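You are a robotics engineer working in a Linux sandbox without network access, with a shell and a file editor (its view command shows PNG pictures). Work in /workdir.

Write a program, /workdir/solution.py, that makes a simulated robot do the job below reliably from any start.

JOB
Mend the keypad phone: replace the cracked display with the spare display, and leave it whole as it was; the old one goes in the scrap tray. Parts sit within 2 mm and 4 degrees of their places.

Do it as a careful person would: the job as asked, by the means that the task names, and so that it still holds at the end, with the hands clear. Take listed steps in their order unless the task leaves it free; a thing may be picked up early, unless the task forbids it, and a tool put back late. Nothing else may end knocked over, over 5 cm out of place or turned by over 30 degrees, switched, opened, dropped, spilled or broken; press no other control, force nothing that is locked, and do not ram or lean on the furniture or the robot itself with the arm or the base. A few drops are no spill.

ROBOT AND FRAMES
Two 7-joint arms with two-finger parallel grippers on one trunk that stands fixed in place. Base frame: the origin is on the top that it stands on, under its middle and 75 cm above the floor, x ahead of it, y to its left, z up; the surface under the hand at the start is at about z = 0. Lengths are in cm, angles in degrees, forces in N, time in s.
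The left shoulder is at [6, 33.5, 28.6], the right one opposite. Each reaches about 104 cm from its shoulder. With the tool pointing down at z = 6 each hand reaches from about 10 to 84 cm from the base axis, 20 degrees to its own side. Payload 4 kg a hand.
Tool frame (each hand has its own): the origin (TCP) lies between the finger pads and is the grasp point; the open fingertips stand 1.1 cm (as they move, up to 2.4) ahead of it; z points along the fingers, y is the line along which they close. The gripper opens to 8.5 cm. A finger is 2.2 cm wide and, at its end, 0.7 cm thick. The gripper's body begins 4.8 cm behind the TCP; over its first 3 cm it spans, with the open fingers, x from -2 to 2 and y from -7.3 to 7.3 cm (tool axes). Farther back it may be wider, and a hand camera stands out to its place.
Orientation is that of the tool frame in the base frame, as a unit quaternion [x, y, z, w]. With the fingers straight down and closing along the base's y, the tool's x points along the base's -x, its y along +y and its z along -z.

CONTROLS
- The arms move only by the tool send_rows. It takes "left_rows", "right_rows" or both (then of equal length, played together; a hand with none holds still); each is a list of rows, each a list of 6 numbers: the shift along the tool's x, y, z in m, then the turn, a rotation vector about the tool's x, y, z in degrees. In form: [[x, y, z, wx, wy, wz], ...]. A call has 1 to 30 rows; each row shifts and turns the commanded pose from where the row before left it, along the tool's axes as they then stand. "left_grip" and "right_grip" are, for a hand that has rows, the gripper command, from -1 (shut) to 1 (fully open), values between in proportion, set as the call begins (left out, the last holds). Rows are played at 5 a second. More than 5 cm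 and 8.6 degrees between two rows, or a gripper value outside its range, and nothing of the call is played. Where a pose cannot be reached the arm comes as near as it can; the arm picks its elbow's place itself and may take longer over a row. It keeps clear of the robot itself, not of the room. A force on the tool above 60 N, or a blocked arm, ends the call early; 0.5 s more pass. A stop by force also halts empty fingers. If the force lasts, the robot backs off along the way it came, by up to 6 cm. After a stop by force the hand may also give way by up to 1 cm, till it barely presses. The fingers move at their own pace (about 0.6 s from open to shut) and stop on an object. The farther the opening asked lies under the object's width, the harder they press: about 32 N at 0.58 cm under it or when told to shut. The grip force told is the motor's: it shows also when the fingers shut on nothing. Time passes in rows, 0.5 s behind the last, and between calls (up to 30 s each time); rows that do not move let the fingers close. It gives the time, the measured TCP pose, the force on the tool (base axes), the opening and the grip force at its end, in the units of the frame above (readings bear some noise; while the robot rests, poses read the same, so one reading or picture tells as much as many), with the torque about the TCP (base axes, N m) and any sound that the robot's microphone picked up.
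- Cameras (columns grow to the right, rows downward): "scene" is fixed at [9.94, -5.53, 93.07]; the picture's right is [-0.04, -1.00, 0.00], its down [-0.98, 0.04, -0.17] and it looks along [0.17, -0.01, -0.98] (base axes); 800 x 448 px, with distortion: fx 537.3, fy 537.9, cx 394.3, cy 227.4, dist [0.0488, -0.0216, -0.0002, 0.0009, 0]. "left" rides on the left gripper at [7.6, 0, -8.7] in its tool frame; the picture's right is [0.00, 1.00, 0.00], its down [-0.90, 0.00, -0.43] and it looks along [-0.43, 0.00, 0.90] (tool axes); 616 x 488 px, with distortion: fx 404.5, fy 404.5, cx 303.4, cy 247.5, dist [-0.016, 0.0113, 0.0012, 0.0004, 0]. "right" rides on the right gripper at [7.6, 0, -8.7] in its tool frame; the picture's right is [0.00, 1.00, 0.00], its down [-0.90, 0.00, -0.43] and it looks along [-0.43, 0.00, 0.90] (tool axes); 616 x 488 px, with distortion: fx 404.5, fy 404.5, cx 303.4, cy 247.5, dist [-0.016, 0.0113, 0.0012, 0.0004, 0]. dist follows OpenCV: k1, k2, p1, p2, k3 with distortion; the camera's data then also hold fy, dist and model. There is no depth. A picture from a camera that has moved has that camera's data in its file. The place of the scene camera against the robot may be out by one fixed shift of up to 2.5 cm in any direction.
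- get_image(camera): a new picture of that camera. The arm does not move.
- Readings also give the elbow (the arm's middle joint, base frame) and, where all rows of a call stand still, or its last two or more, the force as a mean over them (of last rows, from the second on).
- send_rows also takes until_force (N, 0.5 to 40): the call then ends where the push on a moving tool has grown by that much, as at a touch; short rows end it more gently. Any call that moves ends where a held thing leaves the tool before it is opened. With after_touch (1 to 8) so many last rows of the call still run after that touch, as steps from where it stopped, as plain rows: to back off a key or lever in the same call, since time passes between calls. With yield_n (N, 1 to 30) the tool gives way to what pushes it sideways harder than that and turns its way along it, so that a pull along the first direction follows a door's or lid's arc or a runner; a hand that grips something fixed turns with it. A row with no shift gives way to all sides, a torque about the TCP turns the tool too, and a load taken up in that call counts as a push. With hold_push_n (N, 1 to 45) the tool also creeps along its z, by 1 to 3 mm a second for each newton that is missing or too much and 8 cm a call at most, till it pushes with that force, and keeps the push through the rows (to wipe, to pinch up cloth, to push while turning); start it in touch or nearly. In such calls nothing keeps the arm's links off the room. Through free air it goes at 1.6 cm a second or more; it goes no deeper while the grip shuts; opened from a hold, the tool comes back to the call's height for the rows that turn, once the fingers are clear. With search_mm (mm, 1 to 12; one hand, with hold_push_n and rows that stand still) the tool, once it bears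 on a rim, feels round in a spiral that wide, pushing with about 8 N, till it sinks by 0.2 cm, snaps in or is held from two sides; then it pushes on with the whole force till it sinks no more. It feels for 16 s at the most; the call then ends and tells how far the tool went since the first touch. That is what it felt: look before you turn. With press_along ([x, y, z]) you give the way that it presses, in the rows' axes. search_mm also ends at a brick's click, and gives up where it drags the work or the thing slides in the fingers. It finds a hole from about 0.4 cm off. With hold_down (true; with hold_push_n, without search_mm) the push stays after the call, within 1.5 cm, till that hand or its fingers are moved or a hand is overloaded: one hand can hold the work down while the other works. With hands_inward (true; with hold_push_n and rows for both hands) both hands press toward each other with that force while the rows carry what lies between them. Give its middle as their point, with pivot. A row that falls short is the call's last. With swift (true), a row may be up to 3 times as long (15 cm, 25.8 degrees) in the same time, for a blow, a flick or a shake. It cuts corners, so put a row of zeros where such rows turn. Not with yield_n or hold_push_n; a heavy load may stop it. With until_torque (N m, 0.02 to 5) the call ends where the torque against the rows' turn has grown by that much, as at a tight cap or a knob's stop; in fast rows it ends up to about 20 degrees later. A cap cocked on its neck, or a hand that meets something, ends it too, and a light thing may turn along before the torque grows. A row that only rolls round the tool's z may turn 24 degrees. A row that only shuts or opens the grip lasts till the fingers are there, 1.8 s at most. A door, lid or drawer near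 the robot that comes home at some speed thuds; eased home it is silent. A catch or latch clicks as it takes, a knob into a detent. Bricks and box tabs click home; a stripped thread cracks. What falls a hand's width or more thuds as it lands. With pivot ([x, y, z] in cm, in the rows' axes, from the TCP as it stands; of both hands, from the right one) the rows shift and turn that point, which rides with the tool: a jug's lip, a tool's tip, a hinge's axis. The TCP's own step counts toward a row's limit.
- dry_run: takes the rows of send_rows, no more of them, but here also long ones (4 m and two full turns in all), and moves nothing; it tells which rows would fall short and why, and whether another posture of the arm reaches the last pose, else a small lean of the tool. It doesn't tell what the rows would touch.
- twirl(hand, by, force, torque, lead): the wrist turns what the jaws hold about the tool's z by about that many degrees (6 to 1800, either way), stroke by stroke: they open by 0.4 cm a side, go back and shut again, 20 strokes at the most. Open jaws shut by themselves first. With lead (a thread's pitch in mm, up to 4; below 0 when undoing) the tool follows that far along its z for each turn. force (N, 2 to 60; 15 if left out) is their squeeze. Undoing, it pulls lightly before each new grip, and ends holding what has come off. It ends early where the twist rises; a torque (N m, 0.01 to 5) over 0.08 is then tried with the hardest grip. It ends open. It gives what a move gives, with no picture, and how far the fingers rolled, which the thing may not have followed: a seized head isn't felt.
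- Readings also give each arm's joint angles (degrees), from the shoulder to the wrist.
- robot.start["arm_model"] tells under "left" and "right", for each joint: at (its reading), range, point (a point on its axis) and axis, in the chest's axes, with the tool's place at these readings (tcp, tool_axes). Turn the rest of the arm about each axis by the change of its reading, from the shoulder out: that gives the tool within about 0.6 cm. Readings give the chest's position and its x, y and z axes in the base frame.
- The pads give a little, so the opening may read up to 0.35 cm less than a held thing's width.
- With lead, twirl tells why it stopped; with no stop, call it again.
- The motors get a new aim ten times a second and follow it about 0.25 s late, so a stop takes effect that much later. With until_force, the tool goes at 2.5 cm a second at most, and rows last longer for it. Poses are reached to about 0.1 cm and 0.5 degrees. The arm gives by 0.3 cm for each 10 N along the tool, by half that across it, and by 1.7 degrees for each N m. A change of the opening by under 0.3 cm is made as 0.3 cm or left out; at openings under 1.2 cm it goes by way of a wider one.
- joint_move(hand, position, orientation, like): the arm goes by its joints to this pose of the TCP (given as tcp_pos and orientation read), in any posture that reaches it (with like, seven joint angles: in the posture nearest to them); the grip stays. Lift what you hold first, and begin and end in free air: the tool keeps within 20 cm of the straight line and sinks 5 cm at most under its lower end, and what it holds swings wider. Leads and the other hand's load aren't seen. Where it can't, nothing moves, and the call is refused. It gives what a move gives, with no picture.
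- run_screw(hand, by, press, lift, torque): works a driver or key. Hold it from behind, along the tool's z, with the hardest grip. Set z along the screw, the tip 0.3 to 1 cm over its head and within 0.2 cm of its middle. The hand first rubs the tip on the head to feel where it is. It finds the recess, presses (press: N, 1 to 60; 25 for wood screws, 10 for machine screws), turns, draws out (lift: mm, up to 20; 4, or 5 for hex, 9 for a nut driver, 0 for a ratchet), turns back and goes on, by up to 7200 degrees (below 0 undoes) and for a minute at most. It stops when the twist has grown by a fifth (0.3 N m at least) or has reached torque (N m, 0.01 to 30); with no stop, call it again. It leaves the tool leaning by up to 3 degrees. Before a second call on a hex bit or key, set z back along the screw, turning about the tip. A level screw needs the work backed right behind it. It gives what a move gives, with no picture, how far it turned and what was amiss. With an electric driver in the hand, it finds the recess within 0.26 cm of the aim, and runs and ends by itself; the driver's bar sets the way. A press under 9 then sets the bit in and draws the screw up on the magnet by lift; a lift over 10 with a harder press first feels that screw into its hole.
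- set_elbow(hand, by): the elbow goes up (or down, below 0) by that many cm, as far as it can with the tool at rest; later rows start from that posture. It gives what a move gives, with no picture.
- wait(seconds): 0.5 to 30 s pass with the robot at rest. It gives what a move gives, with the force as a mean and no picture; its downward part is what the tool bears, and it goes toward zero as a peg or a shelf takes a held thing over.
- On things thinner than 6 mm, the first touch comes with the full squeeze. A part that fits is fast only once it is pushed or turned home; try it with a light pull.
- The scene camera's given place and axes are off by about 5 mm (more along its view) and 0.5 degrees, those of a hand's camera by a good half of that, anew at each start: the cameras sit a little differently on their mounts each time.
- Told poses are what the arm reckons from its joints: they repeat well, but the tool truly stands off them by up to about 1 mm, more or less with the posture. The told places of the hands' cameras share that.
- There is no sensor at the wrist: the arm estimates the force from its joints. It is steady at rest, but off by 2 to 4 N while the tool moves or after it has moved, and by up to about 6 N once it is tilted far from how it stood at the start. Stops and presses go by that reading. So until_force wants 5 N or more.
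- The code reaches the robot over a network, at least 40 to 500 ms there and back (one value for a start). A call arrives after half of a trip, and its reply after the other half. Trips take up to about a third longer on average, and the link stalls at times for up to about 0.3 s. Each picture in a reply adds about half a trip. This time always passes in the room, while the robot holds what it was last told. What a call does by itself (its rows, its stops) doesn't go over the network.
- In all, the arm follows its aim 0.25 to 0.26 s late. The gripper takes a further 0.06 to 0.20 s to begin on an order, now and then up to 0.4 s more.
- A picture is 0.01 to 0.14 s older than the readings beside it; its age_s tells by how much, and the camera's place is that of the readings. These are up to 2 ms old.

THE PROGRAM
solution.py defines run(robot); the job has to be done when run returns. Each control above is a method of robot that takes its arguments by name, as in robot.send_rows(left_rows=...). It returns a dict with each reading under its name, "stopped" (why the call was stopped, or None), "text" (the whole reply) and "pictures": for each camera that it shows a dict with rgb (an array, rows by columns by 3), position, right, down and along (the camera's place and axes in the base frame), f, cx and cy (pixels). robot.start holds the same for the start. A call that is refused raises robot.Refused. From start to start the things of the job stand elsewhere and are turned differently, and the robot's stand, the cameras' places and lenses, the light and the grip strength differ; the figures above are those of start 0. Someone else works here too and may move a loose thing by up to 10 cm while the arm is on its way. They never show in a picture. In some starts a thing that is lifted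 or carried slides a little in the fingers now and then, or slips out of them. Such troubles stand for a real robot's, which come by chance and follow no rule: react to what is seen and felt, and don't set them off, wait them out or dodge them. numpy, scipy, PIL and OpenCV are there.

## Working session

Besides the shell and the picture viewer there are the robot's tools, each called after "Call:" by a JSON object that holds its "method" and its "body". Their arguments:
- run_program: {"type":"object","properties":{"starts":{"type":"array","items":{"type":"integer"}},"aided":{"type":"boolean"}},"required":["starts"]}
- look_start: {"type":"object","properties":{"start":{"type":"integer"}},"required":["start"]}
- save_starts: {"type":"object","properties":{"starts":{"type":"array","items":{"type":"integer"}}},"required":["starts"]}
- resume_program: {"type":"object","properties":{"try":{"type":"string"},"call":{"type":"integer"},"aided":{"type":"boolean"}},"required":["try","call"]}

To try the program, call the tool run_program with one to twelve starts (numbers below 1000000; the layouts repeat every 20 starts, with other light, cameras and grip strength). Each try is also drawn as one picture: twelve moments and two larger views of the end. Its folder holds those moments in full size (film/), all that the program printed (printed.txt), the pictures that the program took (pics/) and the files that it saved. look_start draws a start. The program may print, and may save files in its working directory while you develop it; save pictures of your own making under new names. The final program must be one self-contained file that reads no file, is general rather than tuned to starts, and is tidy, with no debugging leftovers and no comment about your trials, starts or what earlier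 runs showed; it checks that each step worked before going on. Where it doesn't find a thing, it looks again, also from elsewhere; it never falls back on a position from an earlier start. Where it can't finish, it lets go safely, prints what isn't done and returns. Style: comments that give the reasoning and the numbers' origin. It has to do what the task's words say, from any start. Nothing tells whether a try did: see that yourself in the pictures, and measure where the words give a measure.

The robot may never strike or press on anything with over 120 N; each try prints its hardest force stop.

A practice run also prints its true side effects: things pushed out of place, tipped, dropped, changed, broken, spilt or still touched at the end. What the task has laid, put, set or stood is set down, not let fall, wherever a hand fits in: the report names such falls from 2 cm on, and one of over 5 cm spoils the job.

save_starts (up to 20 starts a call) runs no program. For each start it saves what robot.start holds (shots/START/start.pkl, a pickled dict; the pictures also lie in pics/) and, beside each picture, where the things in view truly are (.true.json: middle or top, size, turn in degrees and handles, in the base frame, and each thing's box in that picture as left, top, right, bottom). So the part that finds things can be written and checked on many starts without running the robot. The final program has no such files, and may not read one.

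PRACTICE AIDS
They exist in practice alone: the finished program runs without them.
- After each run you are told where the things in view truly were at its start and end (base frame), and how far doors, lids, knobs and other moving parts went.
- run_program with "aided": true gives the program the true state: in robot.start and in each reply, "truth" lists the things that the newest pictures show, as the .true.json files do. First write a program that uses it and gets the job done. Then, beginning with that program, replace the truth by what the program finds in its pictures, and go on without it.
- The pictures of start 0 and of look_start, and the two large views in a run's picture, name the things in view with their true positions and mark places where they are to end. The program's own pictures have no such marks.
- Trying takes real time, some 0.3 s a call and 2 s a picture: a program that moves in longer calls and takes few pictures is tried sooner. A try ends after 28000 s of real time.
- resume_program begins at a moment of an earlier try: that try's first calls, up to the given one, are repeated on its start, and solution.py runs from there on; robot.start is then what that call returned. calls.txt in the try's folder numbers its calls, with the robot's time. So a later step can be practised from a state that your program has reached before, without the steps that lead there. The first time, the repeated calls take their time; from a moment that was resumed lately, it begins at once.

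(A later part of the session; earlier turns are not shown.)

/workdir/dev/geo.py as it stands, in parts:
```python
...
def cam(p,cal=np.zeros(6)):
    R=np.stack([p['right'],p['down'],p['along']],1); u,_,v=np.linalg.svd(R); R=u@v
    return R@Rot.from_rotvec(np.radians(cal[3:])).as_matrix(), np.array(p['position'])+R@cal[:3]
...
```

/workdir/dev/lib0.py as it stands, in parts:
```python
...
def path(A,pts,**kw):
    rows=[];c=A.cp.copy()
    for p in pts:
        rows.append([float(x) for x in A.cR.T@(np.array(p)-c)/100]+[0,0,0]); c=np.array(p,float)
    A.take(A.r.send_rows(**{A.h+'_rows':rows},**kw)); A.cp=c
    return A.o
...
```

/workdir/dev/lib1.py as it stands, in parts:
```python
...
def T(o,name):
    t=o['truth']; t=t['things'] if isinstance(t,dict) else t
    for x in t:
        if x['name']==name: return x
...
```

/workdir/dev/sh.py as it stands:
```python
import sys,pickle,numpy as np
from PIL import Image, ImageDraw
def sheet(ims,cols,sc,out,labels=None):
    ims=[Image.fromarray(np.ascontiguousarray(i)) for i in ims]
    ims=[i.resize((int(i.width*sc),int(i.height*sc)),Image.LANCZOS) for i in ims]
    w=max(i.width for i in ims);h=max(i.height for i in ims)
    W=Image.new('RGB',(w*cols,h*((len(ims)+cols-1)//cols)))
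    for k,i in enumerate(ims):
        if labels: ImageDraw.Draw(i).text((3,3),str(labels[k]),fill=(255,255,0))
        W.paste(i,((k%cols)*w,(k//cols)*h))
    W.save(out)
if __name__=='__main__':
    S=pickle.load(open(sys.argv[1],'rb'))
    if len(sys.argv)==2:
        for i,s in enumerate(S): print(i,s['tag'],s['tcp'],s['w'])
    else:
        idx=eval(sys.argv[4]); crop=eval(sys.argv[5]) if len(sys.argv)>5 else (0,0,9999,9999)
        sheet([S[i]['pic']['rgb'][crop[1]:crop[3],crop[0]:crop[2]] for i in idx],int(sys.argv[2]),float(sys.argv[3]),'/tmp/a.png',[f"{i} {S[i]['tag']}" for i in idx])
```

View /tmp/a1.png

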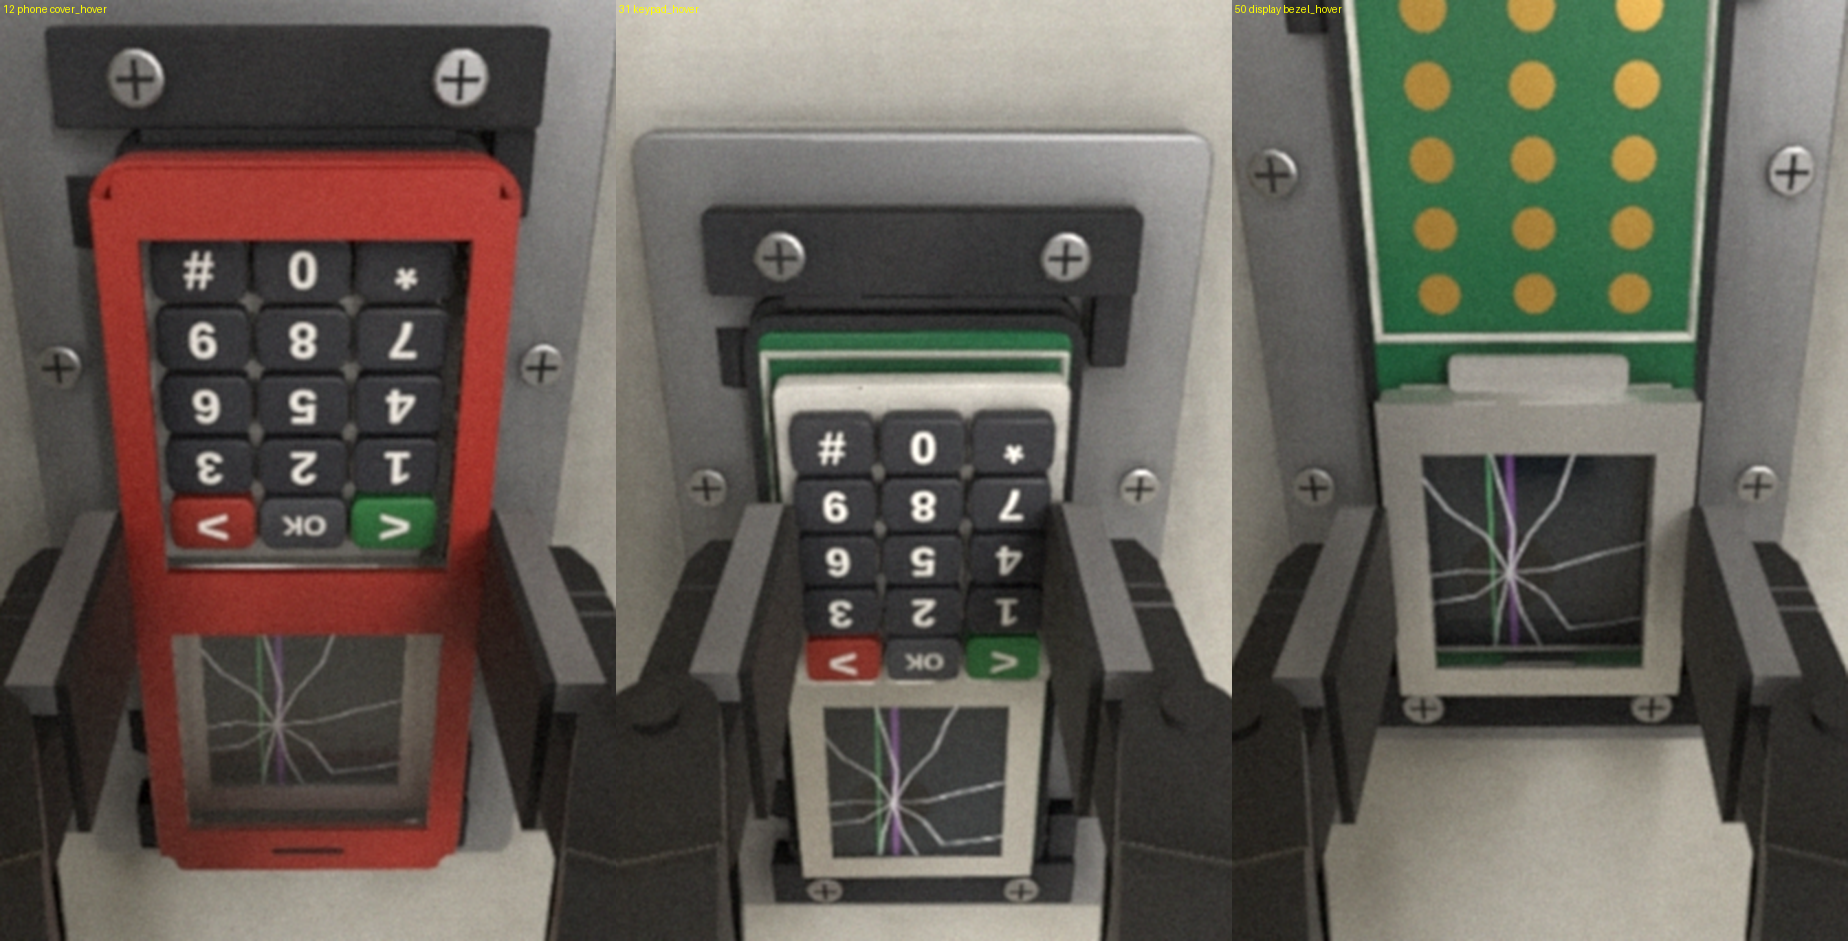

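View /tmp/a2.png

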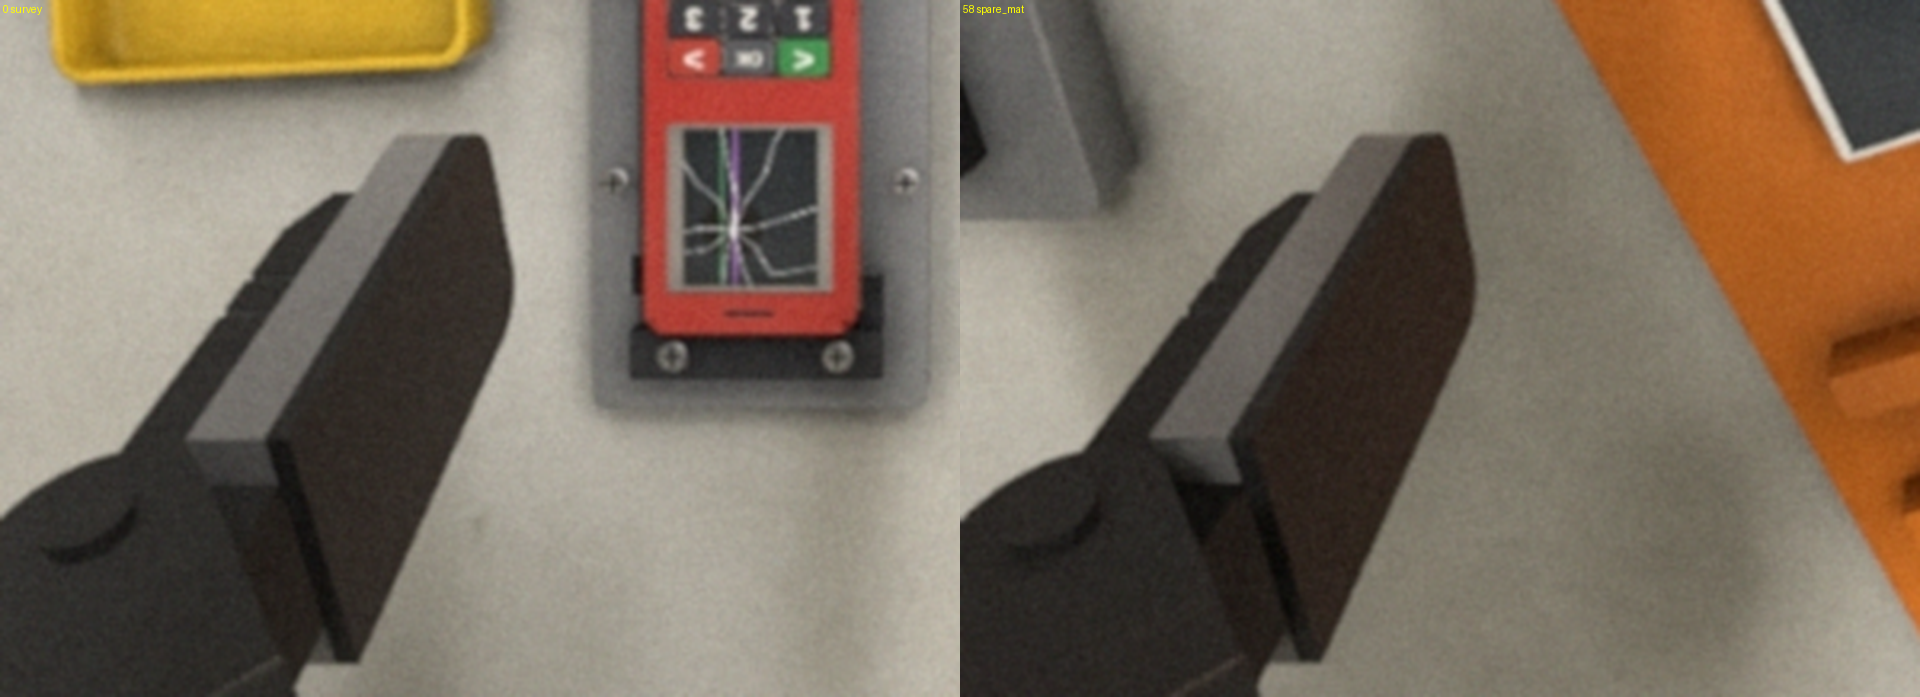

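```bash
cd /workdir; python3 - <<'E'
import pickle,numpy as np,sys
sys.path.insert(0,'dev')
from geo import *
S=pickle.load(open('runs/012_start2/shots.pkl','rb'))
for i in [0,1,2,3,4,5,6,10,14,17,18,52,55,56]:
    s=S[i];R,t=cam(s['pic']); print(i,s['tag'],(s['R'].T@(t-s['tcp'])).round(2),Rot.from_matrix(s['R'].T@R).as_euler('xyz',degrees=True).round(2),s['pic']['position'],s['pic'].get('age_s'))
s=pickle.load(open('shots/0/start.pkl','rb')); print(s['arm_model']['left']['range'], s['arm_model']['right']['range'])
import json
for n in (0,8):
  for x in json.load(open(f'shots/{n}/pics/'+[f for f in __import__('os').listdir(f'shots/{n}/pics') if 'scene' in f and 'true' in f][0]))['things'] if 0 else []: print(x)
print(S[84]['truth'])
E
ls shots/0 shots/0/pics
```

```text
0 survey [ 7.69  0.12 -8.59] [-2.555e+01  3.000e-02  9.000e+01] [ 2.462e+01 -1.000e-02  3.298e+01] 0.083
1 whole [ 7.67  0.1  -8.64] [-2.553e+01 -1.000e-02  8.988e+01] [22.56 -4.79 14.68] 0.101
2 whole [ 7.66  0.06 -8.71] [-2.544e+01  5.000e-02  9.006e+01] [22.7  -4.91 17.85] 0.1
3 whole [ 7.63  0.11 -8.58] [-2.551e+01  6.000e-02  8.984e+01] [29.15 -4.93 16.66] 0.101
4 whole [ 7.75  0.02 -8.62] [-2.545e+01  7.000e-02  8.994e+01] [23.73 -1.49 14.65] 0.082
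5 whole [ 7.62  0.15 -8.65] [-2.543e+01  3.000e-02  9.009e+01] [23.67 -8.3  14.75] 0.099
6 whole [ 7.69  0.12 -8.65] [-2.543e+01  5.000e-02  8.998e+01] [21.   -4.9  12.98] 0.1
10 phone cover_gripped [ 7.68  0.1  -8.66] [-2.551e+01  1.000e-02  8.997e+01] [21.15 -4.95 12.77] 0.085
14 cover_mat [ 7.69  0.11 -8.62] [-2.549e+01  5.000e-02  8.999e+01] [32.1  20.85 14.  ] 0.108
17 cover_mat [ 7.71  0.05 -8.66] [-25.41  -0.    89.98] [33.24 24.27 13.99] 0.092
18 cover_mat [ 7.62  0.09 -8.63] [-25.55   0.1   90.05] [33.17 17.31 14.04] 0.108
52 bezel_mat [ 7.7   0.08 -8.63] [-2.545e+01  4.000e-02  8.990e+01] [35.61 13.19 13.58] 0.098
55 bezel_mat [ 7.69  0.08 -8.57] [-2.544e+01  2.000e-02  8.996e+01] [36.76 16.49 13.58] 0.113
56 bezel_mat [ 7.62  0.1  -8.65] [-2.548e+01  8.000e-02  9.011e+01] [36.67  9.63 13.51] 0.106
[[-175.0, 175.0], [-126.0, 126.0], [-175.0, 175.0], [2.0, 145.0], [-175.0, 175.0], [-117.0, 117.0], [-175.0, 175.0]] [[-175.0, 175.0], [-126.0, 126.0], [-175.0, 175.0], [2.0, 145.0], [-175.0, 175.0], [-117.0, 117.0], [-175.0, 175.0]]
[{'name': 'spare display', 'centre': [33.1, 9.1, 1.3], 'size': [3.6, 4.4, 0.4], 'yaw': -69.0, 'tilt': 0, 'foot_top_z': [1.1, 1.5]}, {'name': 'keypad', 'centre': [29.8, 17.1, 1.3], 'size': [4.2, 5.3, 0.8], 'yaw': -90.0, 'tilt': 14, 'foot_top_z': [0.3, 2.3]}, {'name': 'display bezel', 'centre': [41.3, 13.0, 1.2], 'size': [4.3, 5.5, 0.5], 'yaw': -90.0, 'tilt': 0, 'foot_top_z': [1.0, 1.5]}, {'name': 'phone cover', 'centre': [38.3, 20.8, 1.4], 'size': [5.0, 11.6, 0.8], 'yaw': -90.0, 'tilt': 0, 'foot_top_z': [1.0, 1.8]}, {'name': 'cracked display', 'centre': [31.5, -5.0, 2.2], 'size': [3.6, 4.4, 0.4], 'yaw': -90.0, 'tilt': 0, 'foot_top_z': [2.0, 2.4]}, {'name': 'scrap', 'top': [23.1, -17.0, 0.4], 'size': [9.4, 10.4], 'yaw': -87.0}, {'name': 'keypad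 phone', 'centre': [28.8, -5.0, 1.5], 'size': [5.0, 11.9, 1.1], 'yaw': -90.0, 'tilt': 0, 'foot_top_z': [1.0, 2.1]}, {'name': 'scrap tray', 'centre': [23.1, -17.0, 1.1], 'size': [10.0, 11.0, 2.2], 'yaw': -87.0, 'tilt': 0, 'foot_top_z': [0.0, 2.2]}, {'name': 'parts mat', 'centre': [36.6, 15.3, 0.6], 'size': [18.0, 20.0, 1.1], 'yaw': -69.0, 'tilt': 0, 'foot_top_z': [0.0, 1.1]}, {'name': 'leaflet', 'centre': [60.5, -11.3, 13.3], 'size': [42.0, 19.3, 26.5], 'yaw': -91.0, 'tilt': 0, 'foot_top_z': [0.0, 26.5]}]
shots/0:
pics
start.pkl

shots/0/pics:
000_left.json
000_left.png
000_left.true.json
000_right.json
000_right.png
000_right.true.json
000_scene.json
000_scene.png
000_scene.true.json
```

```bash
cd /workdir; python3 - <<'E'
import pickle,numpy as np,sys,cv2
sys.path.insert(0,'dev')
from geo import *
for f,idx in (('runs/012_start2/shots.pkl',[0,1,10,13,14,20,32,33,51,52,58,64,77,84]),('runs/009_start0/shots.pkl',[0,1,10,14,20,33,46])):
  S=pickle.load(open(f,'rb'))
  for i in idx:
    im=S[i]['pic']['rgb']; a=im.reshape(-1,3).astype(float); sat=(a.max(1)-a.min(1))/(a.max(1)+1); m=(sat<.25)&(a.mean(1)>90)
    hsv=cv2.cvtColor(im,cv2.COLOR_RGB2HSV).reshape(-1,3); o=(hsv[:,0]>9)&(hsv[:,0]<17)&(hsv[:,1]>150)
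    print(i,S[i]['tag'],'mean',a.mean().round(),'table',m.mean().round(2),np.percentile(a[m],[20,50,80],axis=0).round().tolist(),'link',im[450:480,5:25].mean((0,1)).round(),im[450:480,-25:-5].mean((0,1)).round(),'orange',np.median(a[o],0) if o.sum()>500 else '')
E
```

```text
0 survey mean 151.0 table 0.68 [[167.0, 162.0, 150.0], [194.0, 188.0, 176.0], [208.0, 202.0, 190.0]] link [48. 47. 44.] [56. 54. 51.] orange [198. 109.  41.]
1 whole mean 115.0 table 0.55 [[124.0, 120.0, 111.0], [158.0, 153.0, 143.0], [179.0, 174.0, 162.0]] link [42. 38. 33.] [50. 48. 45.] orange [180.  98.  36.]
10 phone cover_gripped mean 107.0 table 0.49 [[123.0, 119.0, 111.0], [166.0, 161.0, 151.0], [182.0, 177.0, 165.0]] link [41. 37. 30.] [53. 52. 49.] orange [184. 101.  36.]
13 held_phone cover mean 106.0 table 0.34 [[143.0, 137.0, 125.0], [157.0, 152.0, 140.0], [184.0, 179.0, 166.0]] link [43. 37. 33.] [46. 43. 39.] orange [182.  98.  36.]
14 cover_mat mean 107.0 table 0.39 [[132.0, 127.0, 114.0], [150.0, 145.0, 132.0], [177.0, 171.0, 159.0]] link [43. 36. 32.] [42. 41. 37.] orange [169.  90.  34.]
20 open1 mean 117.0 table 0.6 [[124.0, 120.0, 111.0], [158.0, 153.0, 143.0], [183.0, 178.0, 166.0]] link [42. 39. 33.] [49. 47. 44.] orange [180.  99.  36.]
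32 held_keypad mean 130.0 table 0.55 [[161.0, 155.0, 141.0], [190.0, 185.0, 171.0], [208.0, 203.0, 190.0]] link [46. 44. 41.] [76. 74. 69.] orange [181.  98.  35.]
33 keypad_mat mean 114.0 table 0.46 [[148.0, 143.0, 130.0], [175.0, 169.0, 157.0], [194.0, 189.0, 177.0]] link [42. 39. 36.] [46. 44. 41.] orange [148.  78.  26.]
51 held_display bezel mean 102.0 table 0.29 [[140.0, 134.0, 120.0], [169.0, 163.0, 150.0], [196.0, 190.0, 176.0]] link [45. 41. 38.] [55. 51. 47.] orange [170.  92.  36.]
52 bezel_mat mean 105.0 table 0.34 [[126.0, 120.0, 106.0], [158.0, 153.0, 139.0], [187.0, 181.0, 168.0]] link [42. 38. 34.] [50. 46. 42.] orange [170.  92.  35.]
58 spare_mat mean 116.0 table 0.41 [[128.0, 122.0, 109.0], [179.0, 173.0, 161.0], [204.0, 198.0, 184.0]] link [42. 38. 35.] [53. 48. 44.] orange [182.  99.  37.]
64 open3 mean 111.0 table 0.56 [[119.0, 116.0, 107.0], [152.0, 148.0, 137.0], [177.0, 172.0, 161.0]] link [40. 36. 30.] [47. 45. 41.] orange [173.  94.  35.]
77 tray mean 131.0 table 0.68 [[139.0, 135.0, 124.0], [165.0, 160.0, 149.0], [182.0, 177.0, 165.0]] link [37. 35. 32.] [47. 46. 43.] orange 
84 survey2 mean 159.0 table 0.69 [[176.0, 170.0, 158.0], [206.0, 201.0, 187.0], [221.0, 215.0, 202.0]] link [52. 50. 47.] [61. 58. 55.] orange [208. 117.  47.]
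0 survey mean 119.0 table 0.64 [[139.0, 135.0, 127.0], [153.0, 149.0, 140.0], [170.0, 165.0, 156.0]] link [32. 30. 29.] [39. 38. 36.] orange [161.  88.  33.]
1 whole mean 103.0 table 0.56 [[122.0, 117.0, 110.0], [148.0, 143.0, 135.0], [163.0, 158.0, 149.0]] link [29. 26. 23.] [36. 33. 31.] orange [142.  74.  24.]
10 cover_lifted mean 98.0 table 0.54 [[122.0, 118.0, 111.0], [149.0, 144.0, 136.0], [164.0, 159.0, 150.0]] link [30. 28. 25.] [37. 35. 32.] orange [143.  75.  24.]
14 cover_mat mean 90.0 table 0.25 [[107.0, 102.0, 94.0], [120.0, 115.0, 106.0], [131.0, 126.0, 117.0]] link [38. 35. 33.] [38. 35. 34.] orange [166.  91.  36.]
20 open1 mean 101.0 table 0.57 [[125.0, 120.0, 114.0], [146.0, 141.0, 133.0], [156.0, 151.0, 143.0]] link [31. 30. 28.] [37. 35. 33.] orange [178. 100.  40.]
33 keypad_mat mean 82.0 table 0.36 [[106.0, 102.0, 93.0], [138.0, 133.0, 125.0], [162.0, 158.0, 149.0]] link [22. 19. 16.] [25. 24. 22.] orange [112.  58.  19.]
46 bezel_mat mean 89.0 table 0.22 [[118.0, 112.0, 103.0], [132.0, 126.0, 118.0], [146.0, 140.0, 131.0]] link [26. 23. 21.] [37. 32. 29.] orange [162.  88.  33.]
```

```bash
mkdir -p /workdir/src; cd /workdir; cat > src/a_head.py <<'E'
"""Mend the keypad phone: swap its cracked display for the spare one.

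The phone is a stack: display, bezel (snaps on; its tongue lies under the
keypad), keypad, cover (snaps on).  The parts come off from the top and wait on
the parts mat, the cracked display goes into the scrap tray, and the stack is
built up again on the spare.

The seats leave only about 0.6 mm of play, far less than the cameras' errors.  So
every part has a drawn model that is fitted to the hand camera's picture, and a
part is steered onto its seat by where it and the phone lie in the same picture.

Lengths are in cm, angles in degrees, forces in N; a pose is a 4 x 4 matrix.
"""
import cv2
import numpy as np
from scipy.spatial.transform import Rotation


# ------------------------------------------------------------------ poses

def shift(x=0.0, y=0.0, z=0.0):
    pose = np.eye(4)
    pose[:3, 3] = x, y, z
    return pose


def turn(x=0.0, y=0.0, z=0.0):
    """A turn about the origin, given as a rotation vector."""
    pose = np.eye(4)
    pose[:3, :3] = Rotation.from_rotvec([x, y, z], degrees=True).as_matrix()
    return pose


def inverse(pose):
    return np.linalg.inv(pose)


def carry(pose, points):
    return np.asarray(points, float) @ pose[:3, :3].T + pose[:3, 3]


def angles(pose):
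    return Rotation.from_matrix(pose[:3, :3]).as_rotvec(degrees=True)


def yaw_of(pose):
    return np.degrees(np.arctan2(-pose[0, 1], pose[1, 1]))


def tilt_of(pose):
    return np.degrees(np.arccos(np.clip(abs(pose[2, 2]), 0, 1)))


def levelled(pose):
    return shift(*pose[:3, 3]) @ turn(z=yaw_of(pose))


def ramp(value, low, high):
    return np.clip((value - low) / (high - low), 0, 1)


E
cat > src/b_models.py <<'E'
# ------------------------------------------------------------------ what things look like

HUES = {"red": 2, "orange": 26, "yellow": 46, "green": 143}
COLOURS = list(HUES) + ["light", "dark", "any"]


def colour_shares(rgb):
    """How well each pixel fits each of COLOURS, from 0 to 1; the bare table is rgb (1, 1, 1)."""
    hsv = cv2.cvtColor(np.maximum(rgb, 1e-3).astype(np.float32), cv2.COLOR_RGB2HSV)
    hue, saturation, value = np.moveaxis(hsv, -1, 0)
    vivid = ramp(saturation, 0.25, 0.45) * ramp(value, 0.12, 0.25)
    shares = [vivid * np.exp(-(((hue - own + 180) % 360 - 180) / (40 if name == "green" else 14)) ** 2)
              for name, own in HUES.items()]
    bright = ramp(value, 0.35, 0.6)
    return np.stack(shares + [(1 - vivid) * bright, (1 - vivid) * (1 - bright), np.ones_like(hue)])


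class Model:
    """A thing's looks in its own frame: edges, spots and patches of colour."""

    def __init__(self, name, length, width, foot, top):
        self.name, self.length, self.width, self.foot, self.top = name, length, width, foot, top
        self.edges = np.zeros((0, 12))      # place, along, outward, wall's depth, inner and outer colour
        self.spots = np.zeros((0, 6))       # place, half length and width of its window, colour channel
        self.patches = np.zeros((0, 4))     # place, colour

    def edge(self, start, end, outward, inner, outer="any", wall=0.0):
        """A straight edge.  Where the wall under it faces the camera, the wall's foot is the outline."""
        start, end = np.array(start, float), np.array(end, float)
        length = np.linalg.norm(end - start)
        count = int(np.clip(length / 0.2, 2, 24))
        rows = [[*(start + (end - start) * (i + 0.5) / count), *((end - start) / length), *outward,
                 wall, COLOURS.index(inner), COLOURS.index(outer)] for i in range(count)]
        self.edges = np.vstack([self.edges, rows])

    def box(self, near, far, half, z, inner, outer="any", wall=0.0, corner=0.2, hole=False, sides="nfrl"):
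        """The edges of a rectangle (or of a hole), without its corners: near, far, right and left side."""
        out = -1 if hole else 1
        for side, x, way in (("n", near, -out), ("f", far, out)):
            if side in sides:
                self.edge((x, corner - half, z), (x, half - corner, z), (way, 0, 0), inner, outer, wall)
        for side, y, way in (("r", -half, -out), ("l", half, out)):
            if side in sides:
                self.edge((near + corner, y, z), (far - corner, y, z), (0, way, 0), inner, outer, wall)

    def spot(self, place, half_length, half_width, channel):
        self.spots = np.vstack([self.spots, [*place, half_length, half_width, channel]])

    def patch(self, xs, ys, z, colour):
        self.patches = np.vstack([self.patches, [[x, y, z, COLOURS.index(colour)] for x in xs for y in ys]])

    def corners(self, margin=0.0):
        return np.array([[i * (self.length / 2 + margin), j * (self.width / 2 + margin), z]
                         for z in (self.foot, self.top) for i, j in ((1, 1), (1, -1), (-1, -1), (-1, 1))])


E
cat > src/d_view.py <<'E'
# ------------------------------------------------------------------ finding things in a picture

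class View:
    """One picture with its camera's pose, and which of its pixels are not hidden."""

    def __init__(self, picture, camera=None):
        if camera is None:
            camera = shift(*picture["position"])
            axes = np.column_stack([picture["right"], picture["down"], picture["along"]])
            camera[:3, :3] = Rotation.from_matrix(axes).as_matrix()
        self.picture, self.camera = picture, camera
        rgb = cv2.GaussianBlur(picture["rgb"].astype(np.float32), (0, 0), 0.6)
        # The grey table gives the camera's brightness and colour cast.
        value = rgb.max(axis=2)
        grey = (rgb.min(axis=2) > 0.72 * value) & (value > 0.5 * np.percentile(value, 95))
        self.rgb = rgb / np.median(rgb[grey], axis=0)
        self.free = np.ones(value.shape, np.float32)

    def project(self, points):
        local = carry(inverse(self.camera), points)
        depth = np.maximum(local[..., 2], 0.5)
        x, y = np.clip(local[..., 0] / depth, -2, 2), np.clip(local[..., 1] / depth, -2, 2)
        k1, k2, p1, p2, k3 = self.picture["dist"]
        r2 = np.minimum(x * x + y * y, 1.2)
        scale = 1 + r2 * (k1 + r2 * (k2 + r2 * k3))
        x, y = (x * scale + 2 * p1 * x * y + p2 * (r2 + 2 * x * x),
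                y * scale + 2 * p2 * x * y + p1 * (r2 + 2 * y * y))
        return np.stack([self.picture["f"] * x + self.picture["cx"],
                         self.picture["fy"] * y + self.picture["cy"]], axis=-1)

    def hide(self, points):
        """Leave out the pixels behind a convex body, from now on."""
        cv2.fillConvexPoly(self.free, cv2.convexHull(self.project(points).round().astype(np.int32)), 0)

    def sample(self, pixels):
        """The colours at a 2-d array of pixels, and which of them can be seen."""
        pixels = pixels.astype(np.float32)
        return (cv2.remap(self.rgb, pixels, None, cv2.INTER_CUBIC, borderMode=cv2.BORDER_REPLICATE),
                cv2.remap(self.free, pixels, None, cv2.INTER_NEAREST) > 0.5)

    def plan(self, frame, half_x, half_y, cell):
        """The plane z = 0 of a frame as seen from straight above; rows follow x, columns y."""
        xs, ys = (cell * np.arange(-round(half / cell), round(half / cell) + 1) for half in (half_x, half_y))
        grid = np.stack([*np.meshgrid(xs, ys, indexing="ij"), np.zeros((len(xs), len(ys)))], axis=-1)
        return self.sample(self.project(carry(frame, grid)))


def match_edges(view, model, pose, reach):
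    """For each edge point in sight: its place, the way across it in the picture, where along
    that way the picture has such an edge (within reach, px), and how clear that edge is."""
    edges = model.edges
    eye = carry(inverse(pose), view.camera[:3, 3])
    places = edges[:, :3].copy()
    places[:, 2] -= edges[:, 9] * (np.sum((eye - places) * edges[:, 6:9], axis=1) > 0)
    pixels = view.project(carry(pose, places))
    along = view.project(carry(pose, places + 0.05 * edges[:, 3:6])) - pixels
    along /= np.linalg.norm(along, axis=1, keepdims=True) + 1e-9
    across = along[:, ::-1] * [1, -1]
    outward = view.project(carry(pose, places + 0.05 * edges[:, 6:9])) - pixels
    across *= np.sign(np.sum(across * outward, axis=1, keepdims=True))

    steps = np.arange(-reach - 2.5, reach + 2.6, 0.5)
    line = pixels[:, None] + steps[:, None] * across[:, None]
    rgb, seen = view.sample(line)
    rgb = (rgb + sum(view.sample(line + 1.5 * way * along[:, None])[0] for way in (-1, 1))) / 3
    shares, rows = colour_shares(rgb), np.arange(len(edges))
    inner, outer = shares[edges[:, 10].astype(int), rows], shares[edges[:, 11].astype(int), rows]
    outer = np.where(edges[:, 11:] == COLOURS.index("any"), 1 - 0.6 * inner, outer)
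    # An edge is a peak of the colour's slope, with the right colours 2 px to either side.
    slope = np.linalg.norm(rgb[:, 5:-3] - rgb[:, 3:-5], axis=2)
    contrast = slope / (rgb[:, 4:-4].mean(axis=2) + 0.2)
    clear = contrast / (contrast + 0.08) * (0.15 + 0.85 * inner[:, :-8]) * (0.15 + 0.85 * outer[:, 8:])
    before, here, after = slope[:, :-2], slope[:, 1:-1], slope[:, 2:]
    peak = (here > before) & (here >= after) & seen[:, 1:-9] & seen[:, 9:-1]
    clear = clear[:, 1:-1] * peak
    best = np.argmax(clear * np.exp(-0.5 * (steps[5:-5] / max(reach, 1)) ** 2), axis=1)
    before, here, after = before[rows, best], here[rows, best], after[rows, best]
    offset = steps[5:-5][best] + 0.25 * np.clip((after - before) / (2 * here - before - after + 1e-9), -1, 1)
    middle = len(steps) // 2
    shown = seen[:, middle - 4] & seen[:, middle + 4]
    return (places[shown], across[shown], (np.sum(pixels * across, axis=1) + offset)[shown],
            clear[rows, best][shown])


def match_spots(view, model, pose):
    """The same for bright spots: each gives its centroid, as one match across and one along the picture."""
    spots = model.spots
    steps = np.linspace(-1, 1, 21)
    grid = np.stack([*np.meshgrid(steps, steps), np.zeros((21, 21))], axis=-1).reshape(-1, 3)
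    window = spots[:, None, :3] + grid * np.c_[spots[:, 3:5], np.zeros(len(spots))][:, None]
    rgb, seen = view.sample(view.project(carry(pose, window)))
    value = rgb[np.arange(len(spots)), :, spots[:, 5].astype(int)]
    low, high = np.percentile(value, [15, 98], axis=1, keepdims=True)
    weight = ramp((value - low) / (high - low + 1e-6), 0.25, 0.75)
    centroid = np.sum(weight[..., None] * window, axis=1) / (weight.sum(axis=1, keepdims=True) + 1e-9)
    clear = ramp((high / (low + 0.05))[:, 0], 1.2, 1.7)
    shown = seen.all(axis=1)
    found = view.project(carry(pose, centroid[shown]))
    return (np.repeat(spots[shown, :3], 2, axis=0), np.tile(np.eye(2), (shown.sum(), 1)),
            found.ravel(), np.repeat(clear[shown], 2))


class Fit:
    """A model's pose in a picture, with the share of it that is in sight and that matched."""

    def __init__(self, view, model, guess, spread=(1, 1, 1, 20, 20, 20), reaches=(10, 6, 4, 3, 2)):
        """spread: how far the pose may be from the guess, along and about its own axes."""
        self.pose, self.sight, self.match = guess, 0.0, 0.0
        for reach in reaches:
            places, ways, found, clear = match_edges(view, model, self.pose, reach)
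            worth = np.ones(len(found))
            if len(model.spots) and reach <= 6:
                spots = match_spots(view, model, self.pose)
                places, ways, found, clear = map(np.concatenate, zip((places, ways, found, clear), spots))
                worth = np.append(worth, np.full(len(spots[2]), SPOT_WORTH))
            self.sight = worth.sum() / (len(model.edges) + 2 * SPOT_WORTH * len(model.spots))
            if len(found) < 12:
                self.match = 0.0
                return

            def misses(pose):
                return np.sum(view.project(carry(pose, places)) * ways, axis=1) - found

            for slack in (reach / 2, reach / 3, reach / 4):
                miss = misses(self.pose)
                slopes = np.column_stack([(misses(self.pose @ nudge) - miss) / 0.01 for nudge in NUDGES])
                weight = worth * clear / (1 + (miss / slack) ** 2) ** 2
                strayed = inverse(guess) @ self.pose
                strayed, hold = np.append(strayed[:3, 3], angles(strayed)), 1 / np.square(spread)
                step = -np.linalg.solve(slopes.T @ (slopes * weight[:, None]) + np.diag(hold),
                                        slopes.T @ (weight * miss) + hold * strayed)
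                self.pose = self.pose @ shift(*step[:3]) @ turn(*step[3:])
            self.match = np.average(ramp(clear, 0.03, 0.2) * ramp(abs(misses(self.pose)), 1.2, 0.6),
                                    weights=worth)


NUDGES = [move(*(0.01 * axis)) for move in (shift, turn) for axis in np.eye(3)]
SPOT_WORTH = 3.0    # a spot averages over about as many pixels as three edge points


E
cat > src/c_things.py <<'E'
def draw_cover():
    cover = Model("cover", 11.6, 5.0, -0.8, 0.0)
    cover.box(-5.75, 5.75, 2.47, 0.0, "red", wall=0.8, corner=0.7)
    cover.box(-4.92, -0.29, 1.93, 0.0, "red", wall=0.12, hole=True)
    cover.box(0.79, 4.75, 1.93, 0.0, "red", wall=0.12, hole=True)
    return cover


def draw_keypad():
    keypad = Model("keypad", 5.3, 4.2, -0.7, 0.0)
    keypad.box(-2.65, 2.65, 2.1, -0.45, "light", wall=0.25, corner=0.3, sides="n")
    for i in range(5):
        for j in range(3):
            keypad.spot(((i - 2) * 0.9, (j - 1) * 1.3, 0.0), 0.33, 0.45, 2)
    return keypad


def draw_bezel():
    bezel = Model("bezel", 5.0, 4.3, -0.45, 0.0)
    bezel.box(-2.47, 2.47, 2.13, 0.0, "light", wall=0.4, sides="frl")
    bezel.box(-1.77, 1.93, 1.55, 0.0, "light", wall=0.05, hole=True)
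    bezel.edge((-3.0, -0.95, -0.4), (-3.0, 0.95, -0.4), (-1, 0, 0), "light")
    return bezel


def draw_display():
    display = Model("display", 4.4, 3.6, -0.4, 0.0)
    display.box(-2.2, 2.2, 1.8, 0.0, "light", wall=0.4)
    display.box(-1.75, 2.1, 1.65, 0.0, "dark", "light")
    display.box(-2.12, -1.85, 0.9, 0.0, "orange", "light", sides="nf", corner=0.15)
    return display


def draw_board():
    board = Model("board", 11.9, 5.0, -0.95, 0.15)
    for i in range(5):
        for j in range(3):
            board.spot((-2.8 + (i - 2) * 0.9, (j - 1) * 1.3, 0.0), 0.42, 0.42, 0)
    board.box(-5.5, 5.5, 2.25, 0.0, "green", "dark", sides="n", corner=0.4)
    board.box(-5.33, -0.32, 2.22, 0.1, "light", "green", wall=0.1, sides="nf", corner=0.3)
    board.box(-5.25, -0.40, 2.14, 0.1, "light", "green", wall=0.1, hole=True, corner=0.3)
    return board


def draw_fingers():
    fingers = Model("fingers", 2.2, 8.5, -2.65, 1.1)
    for side in (-1, 1):
        y = 4.25 * side
        fingers.edge((0.6, y, 1.1), (-0.6, y, 1.1), (0, 0, 1), "dark")
        fingers.edge((-1.1, y, 0.5), (-1.1, y, -2.5), (-1, 0, 0), "dark")
        fingers.edge((1.05, y + 0.05 * side, 0.9), (1.05, y + 0.6 * side, 0.9), (1, 0, 1), "dark")
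    return fingers


COVER, KEYPAD, BEZEL, DISPLAY, BOARD, FINGERS = draw_cover(), draw_keypad(), draw_bezel(), draw_display(), draw_board(), draw_fingers()


E
cat > dev/use.py <<'E'
import sys,os,pickle,glob
sys.path.insert(0,'/workdir/dev')
for f in sorted(glob.glob('/workdir/src/[a-z]_*.py')): exec(compile(open(f).read(),f,'exec'))
from sh import sheet
np.set_printoptions(precision=3,suppress=True,linewidth=200)
def load(r): return pickle.load(open(glob.glob(f'/workdir/runs/{r}*/shots.pkl')[0],'rb'))
def tool_of(s):
    T=shift(*s['tcp']); T[:3,:3]=s['R']; return T
def show(T): return np.r_[T[:3,3],angles(T)].round(3)
def overlay(view,items,sc=3,pad=25,crop=True):
    im=cv2.resize(view.picture['rgb'],None,fx=sc,fy=sc,interpolation=cv2.INTER_CUBIC); fr=cv2.resize(view.free,None,fx=sc,fy=sc,interpolation=cv2.INTER_NEAREST)
    im[fr<.5]=(im[fr<.5]*.7+np.array([0,0,70])).astype(np.uint8); allp=[]
    for m,T in items:
        if len(m.edges):
            pl,w,f,c=match_edges(view,m,T,2); px=view.project(carry(T,pl)); miss=(px*w).sum(1)-f
            for p,mm,cc in zip(px,miss,c): cv2.circle(im,tuple(((p+.5)*sc-.5).round().astype(int)),1+(sc>2),(0,255,255) if abs(mm)<.8 and cc>.1 else (255,0,255),-1)
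            allp.append(px)
        if len(m.spots):
            px=view.project(carry(T,m.spots[:,:3])); allp.append(px)
            for p in px: cv2.circle(im,tuple(((p+.5)*sc-.5).round().astype(int)),2,(0,0,255),-1)
    if crop and allp:
        a=np.vstack(allp)
        if len(a):
            lo=np.maximum(a.min(0)-pad,0).astype(int)*sc; hi=(a.max(0)+pad).astype(int)*sc; im=im[lo[1]:hi[1],lo[0]:hi[0]]
    return im
E
cat > dev/f1.py <<'E'
exec(open('/workdir/dev/use.py').read())
S=load('012'); cal=np.array([.017,.092,.051,-.034,.561,-.276]); C=shift(*cal[:3])@turn(*cal[3:])
def V(i):
    v=View(S[i]['pic']); v.camera=v.camera@C; return v
PH=shift(28.79,-4.92,0)@turn(z=.39)
ims=[]
for i,m,g in [(1,COVER,shift(0,0,2.6)),(20,KEYPAD,shift(-2.6,0,2.7)),(39,BEZEL,shift(2.77,0,2.4)),(64,DISPLAY,shift(2.7,0,2.35)),(64,BOARD,shift(0,0,1.95))]:
    v=V(i); f=Fit(v,m,PH@g,reaches=(4,3,2,2)); print(m.name,show(inverse(PH)@f.pose),f.sight,f.match); ims.append(overlay(v,[(m,f.pose)],2 if m is COVER else 3))
v=V(58); T=tool_of(S[58]); f=Fit(v,FINGERS,T,(.3,.3,.3,.3,.3,.3)); print(show(inverse(T)@f.pose),f.match); ims.append(overlay(v,[(FINGERS,f.pose)],3)[:,:600])
sheet(ims,3,1,'/tmp/a.png')
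E
python3 dev/f1.py
```

```text
cover [-0.045 -0.011  2.729  0.072  0.904 -0.04 ] 1.0 0.8027594934072704
keypad [-2.677  0.121  3.116  0.677  1.366  0.164] 1.0 0.6014849334455613
bezel [ 2.593 -0.036  2.654  0.337  0.842  0.018] 1.0 0.9601798552278427
display [ 2.765  0.006  2.224  0.075 -1.212  0.092] 1.0 0.9603853645399346
board [ 0.015 -0.005  1.869  0.359  0.056  0.009] 1.0 0.9174865118232222
[ 0.001  0.161  0.008 -0.032 -0.001  0.021] 0.7759807170792059
```

View /tmp/a.png

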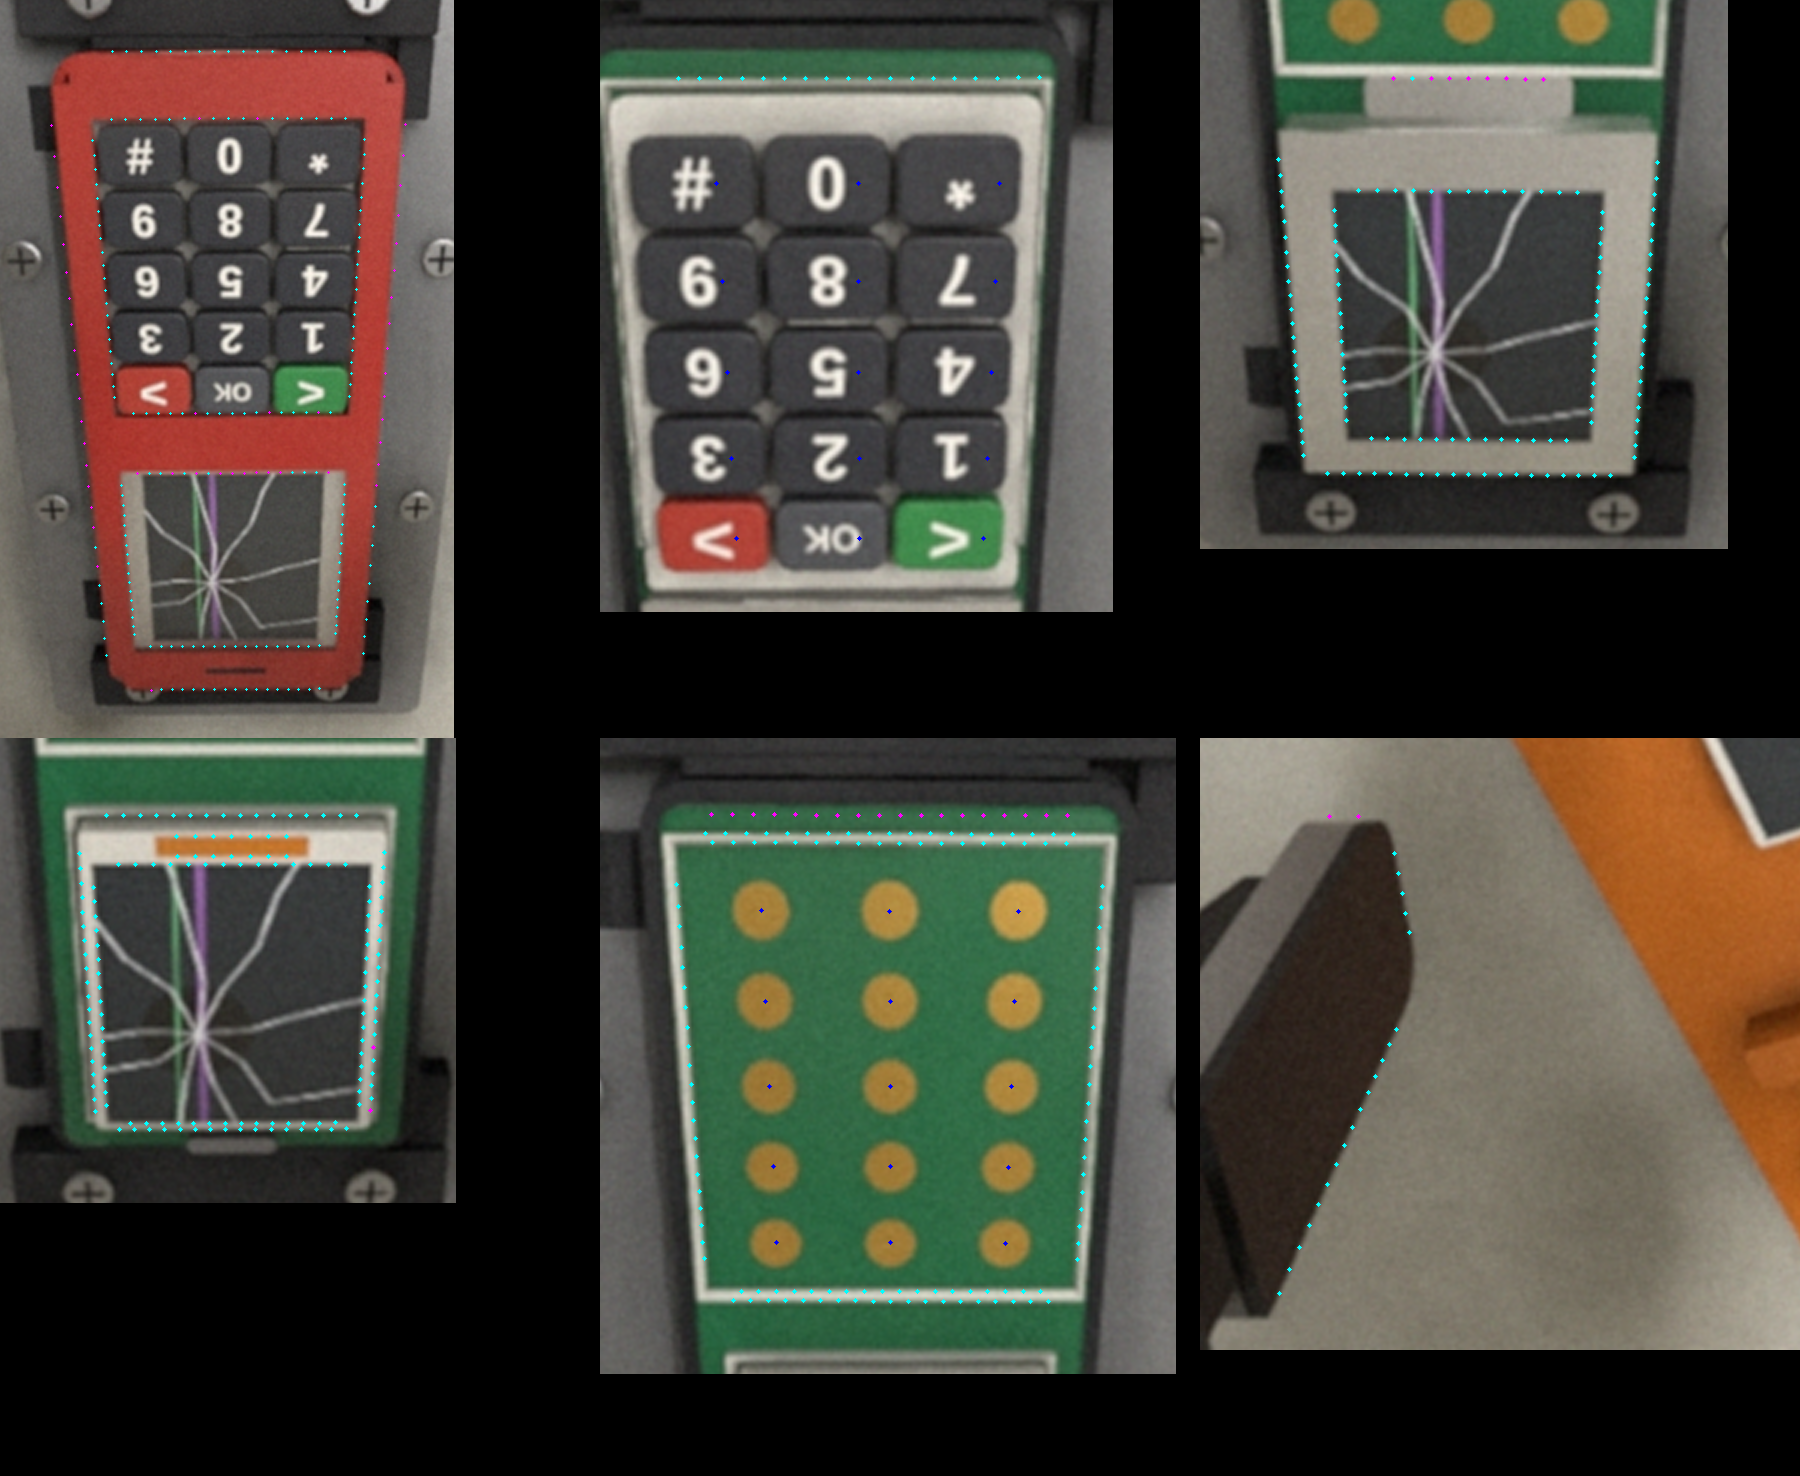

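```bash
cd /workdir; cat > dev/f2.py <<'E'
exec(open('/workdir/dev/use.py').read())
S=load('012'); Z=load('009')
def cr(s,x,y,w=200,h=220): return s['pic']['rgb'][y:y+h,x:x+w]
ims=[cr(S[33],200,100),cr(S[36],200,100),cr(S[52],200,130),cr(S[57],200,130),cr(S[58],200,130),cr(S[63],200,130)]
sheet(ims,3,3,'/tmp/a.png')
for i,s in enumerate(Z): print(i,s['tag'],end='; ')
E
python3 dev/f2.py
```

```text
0 survey; 1 whole; 2 whole; 3 whole; 4 whole; 5 whole; 6 whole; 7 cover_above; 8 cover_around; 9 cover_gripped; 10 cover_lifted; 11 held; 12 cover_mat; 13 cover_mat; 14 cover_mat; 15 cover_mat; 16 cover_mat; 17 cover_mat; 18 open1; 19 open1; 20 open1; 21 open1; 22 open1; 23 open1; 24 keypad_above; 25 keypad_around; 26 keypad_gripped; 27 keypad_lifted; 28 held; 29 keypad_mat; 30 keypad_mat; 31 keypad_mat; 32 keypad_mat; 33 keypad_mat; 34 keypad_mat; 35 open2; 36 open2; 37 open2; 38 open2; 39 open2; 40 open2; 41 bezel_above; 42 bezel_around; 43 bezel_gripped; 44 bezel_lifted; 45 held; 46 bezel_mat; 47 bezel_mat; 48 bezel_mat; 49 bezel_mat; 50 bezel_mat; 51 bezel_mat; 52 spare_mat; 53 spare_mat; 54 spare_mat; 55 spare_mat; 56 spare_mat; 57 spare_mat; 58 open3; 59 open3; 60 open3; 61 open3; 62 open3; 63 open3; 64 display_above; 65 display_around; 66 display_gripped; 67 display_lifted; 68 held; 69 tray; 70 open4; 71 open4; 72 open4; 73 open4; 74 open4; 75 open4; 76 survey2; 
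```

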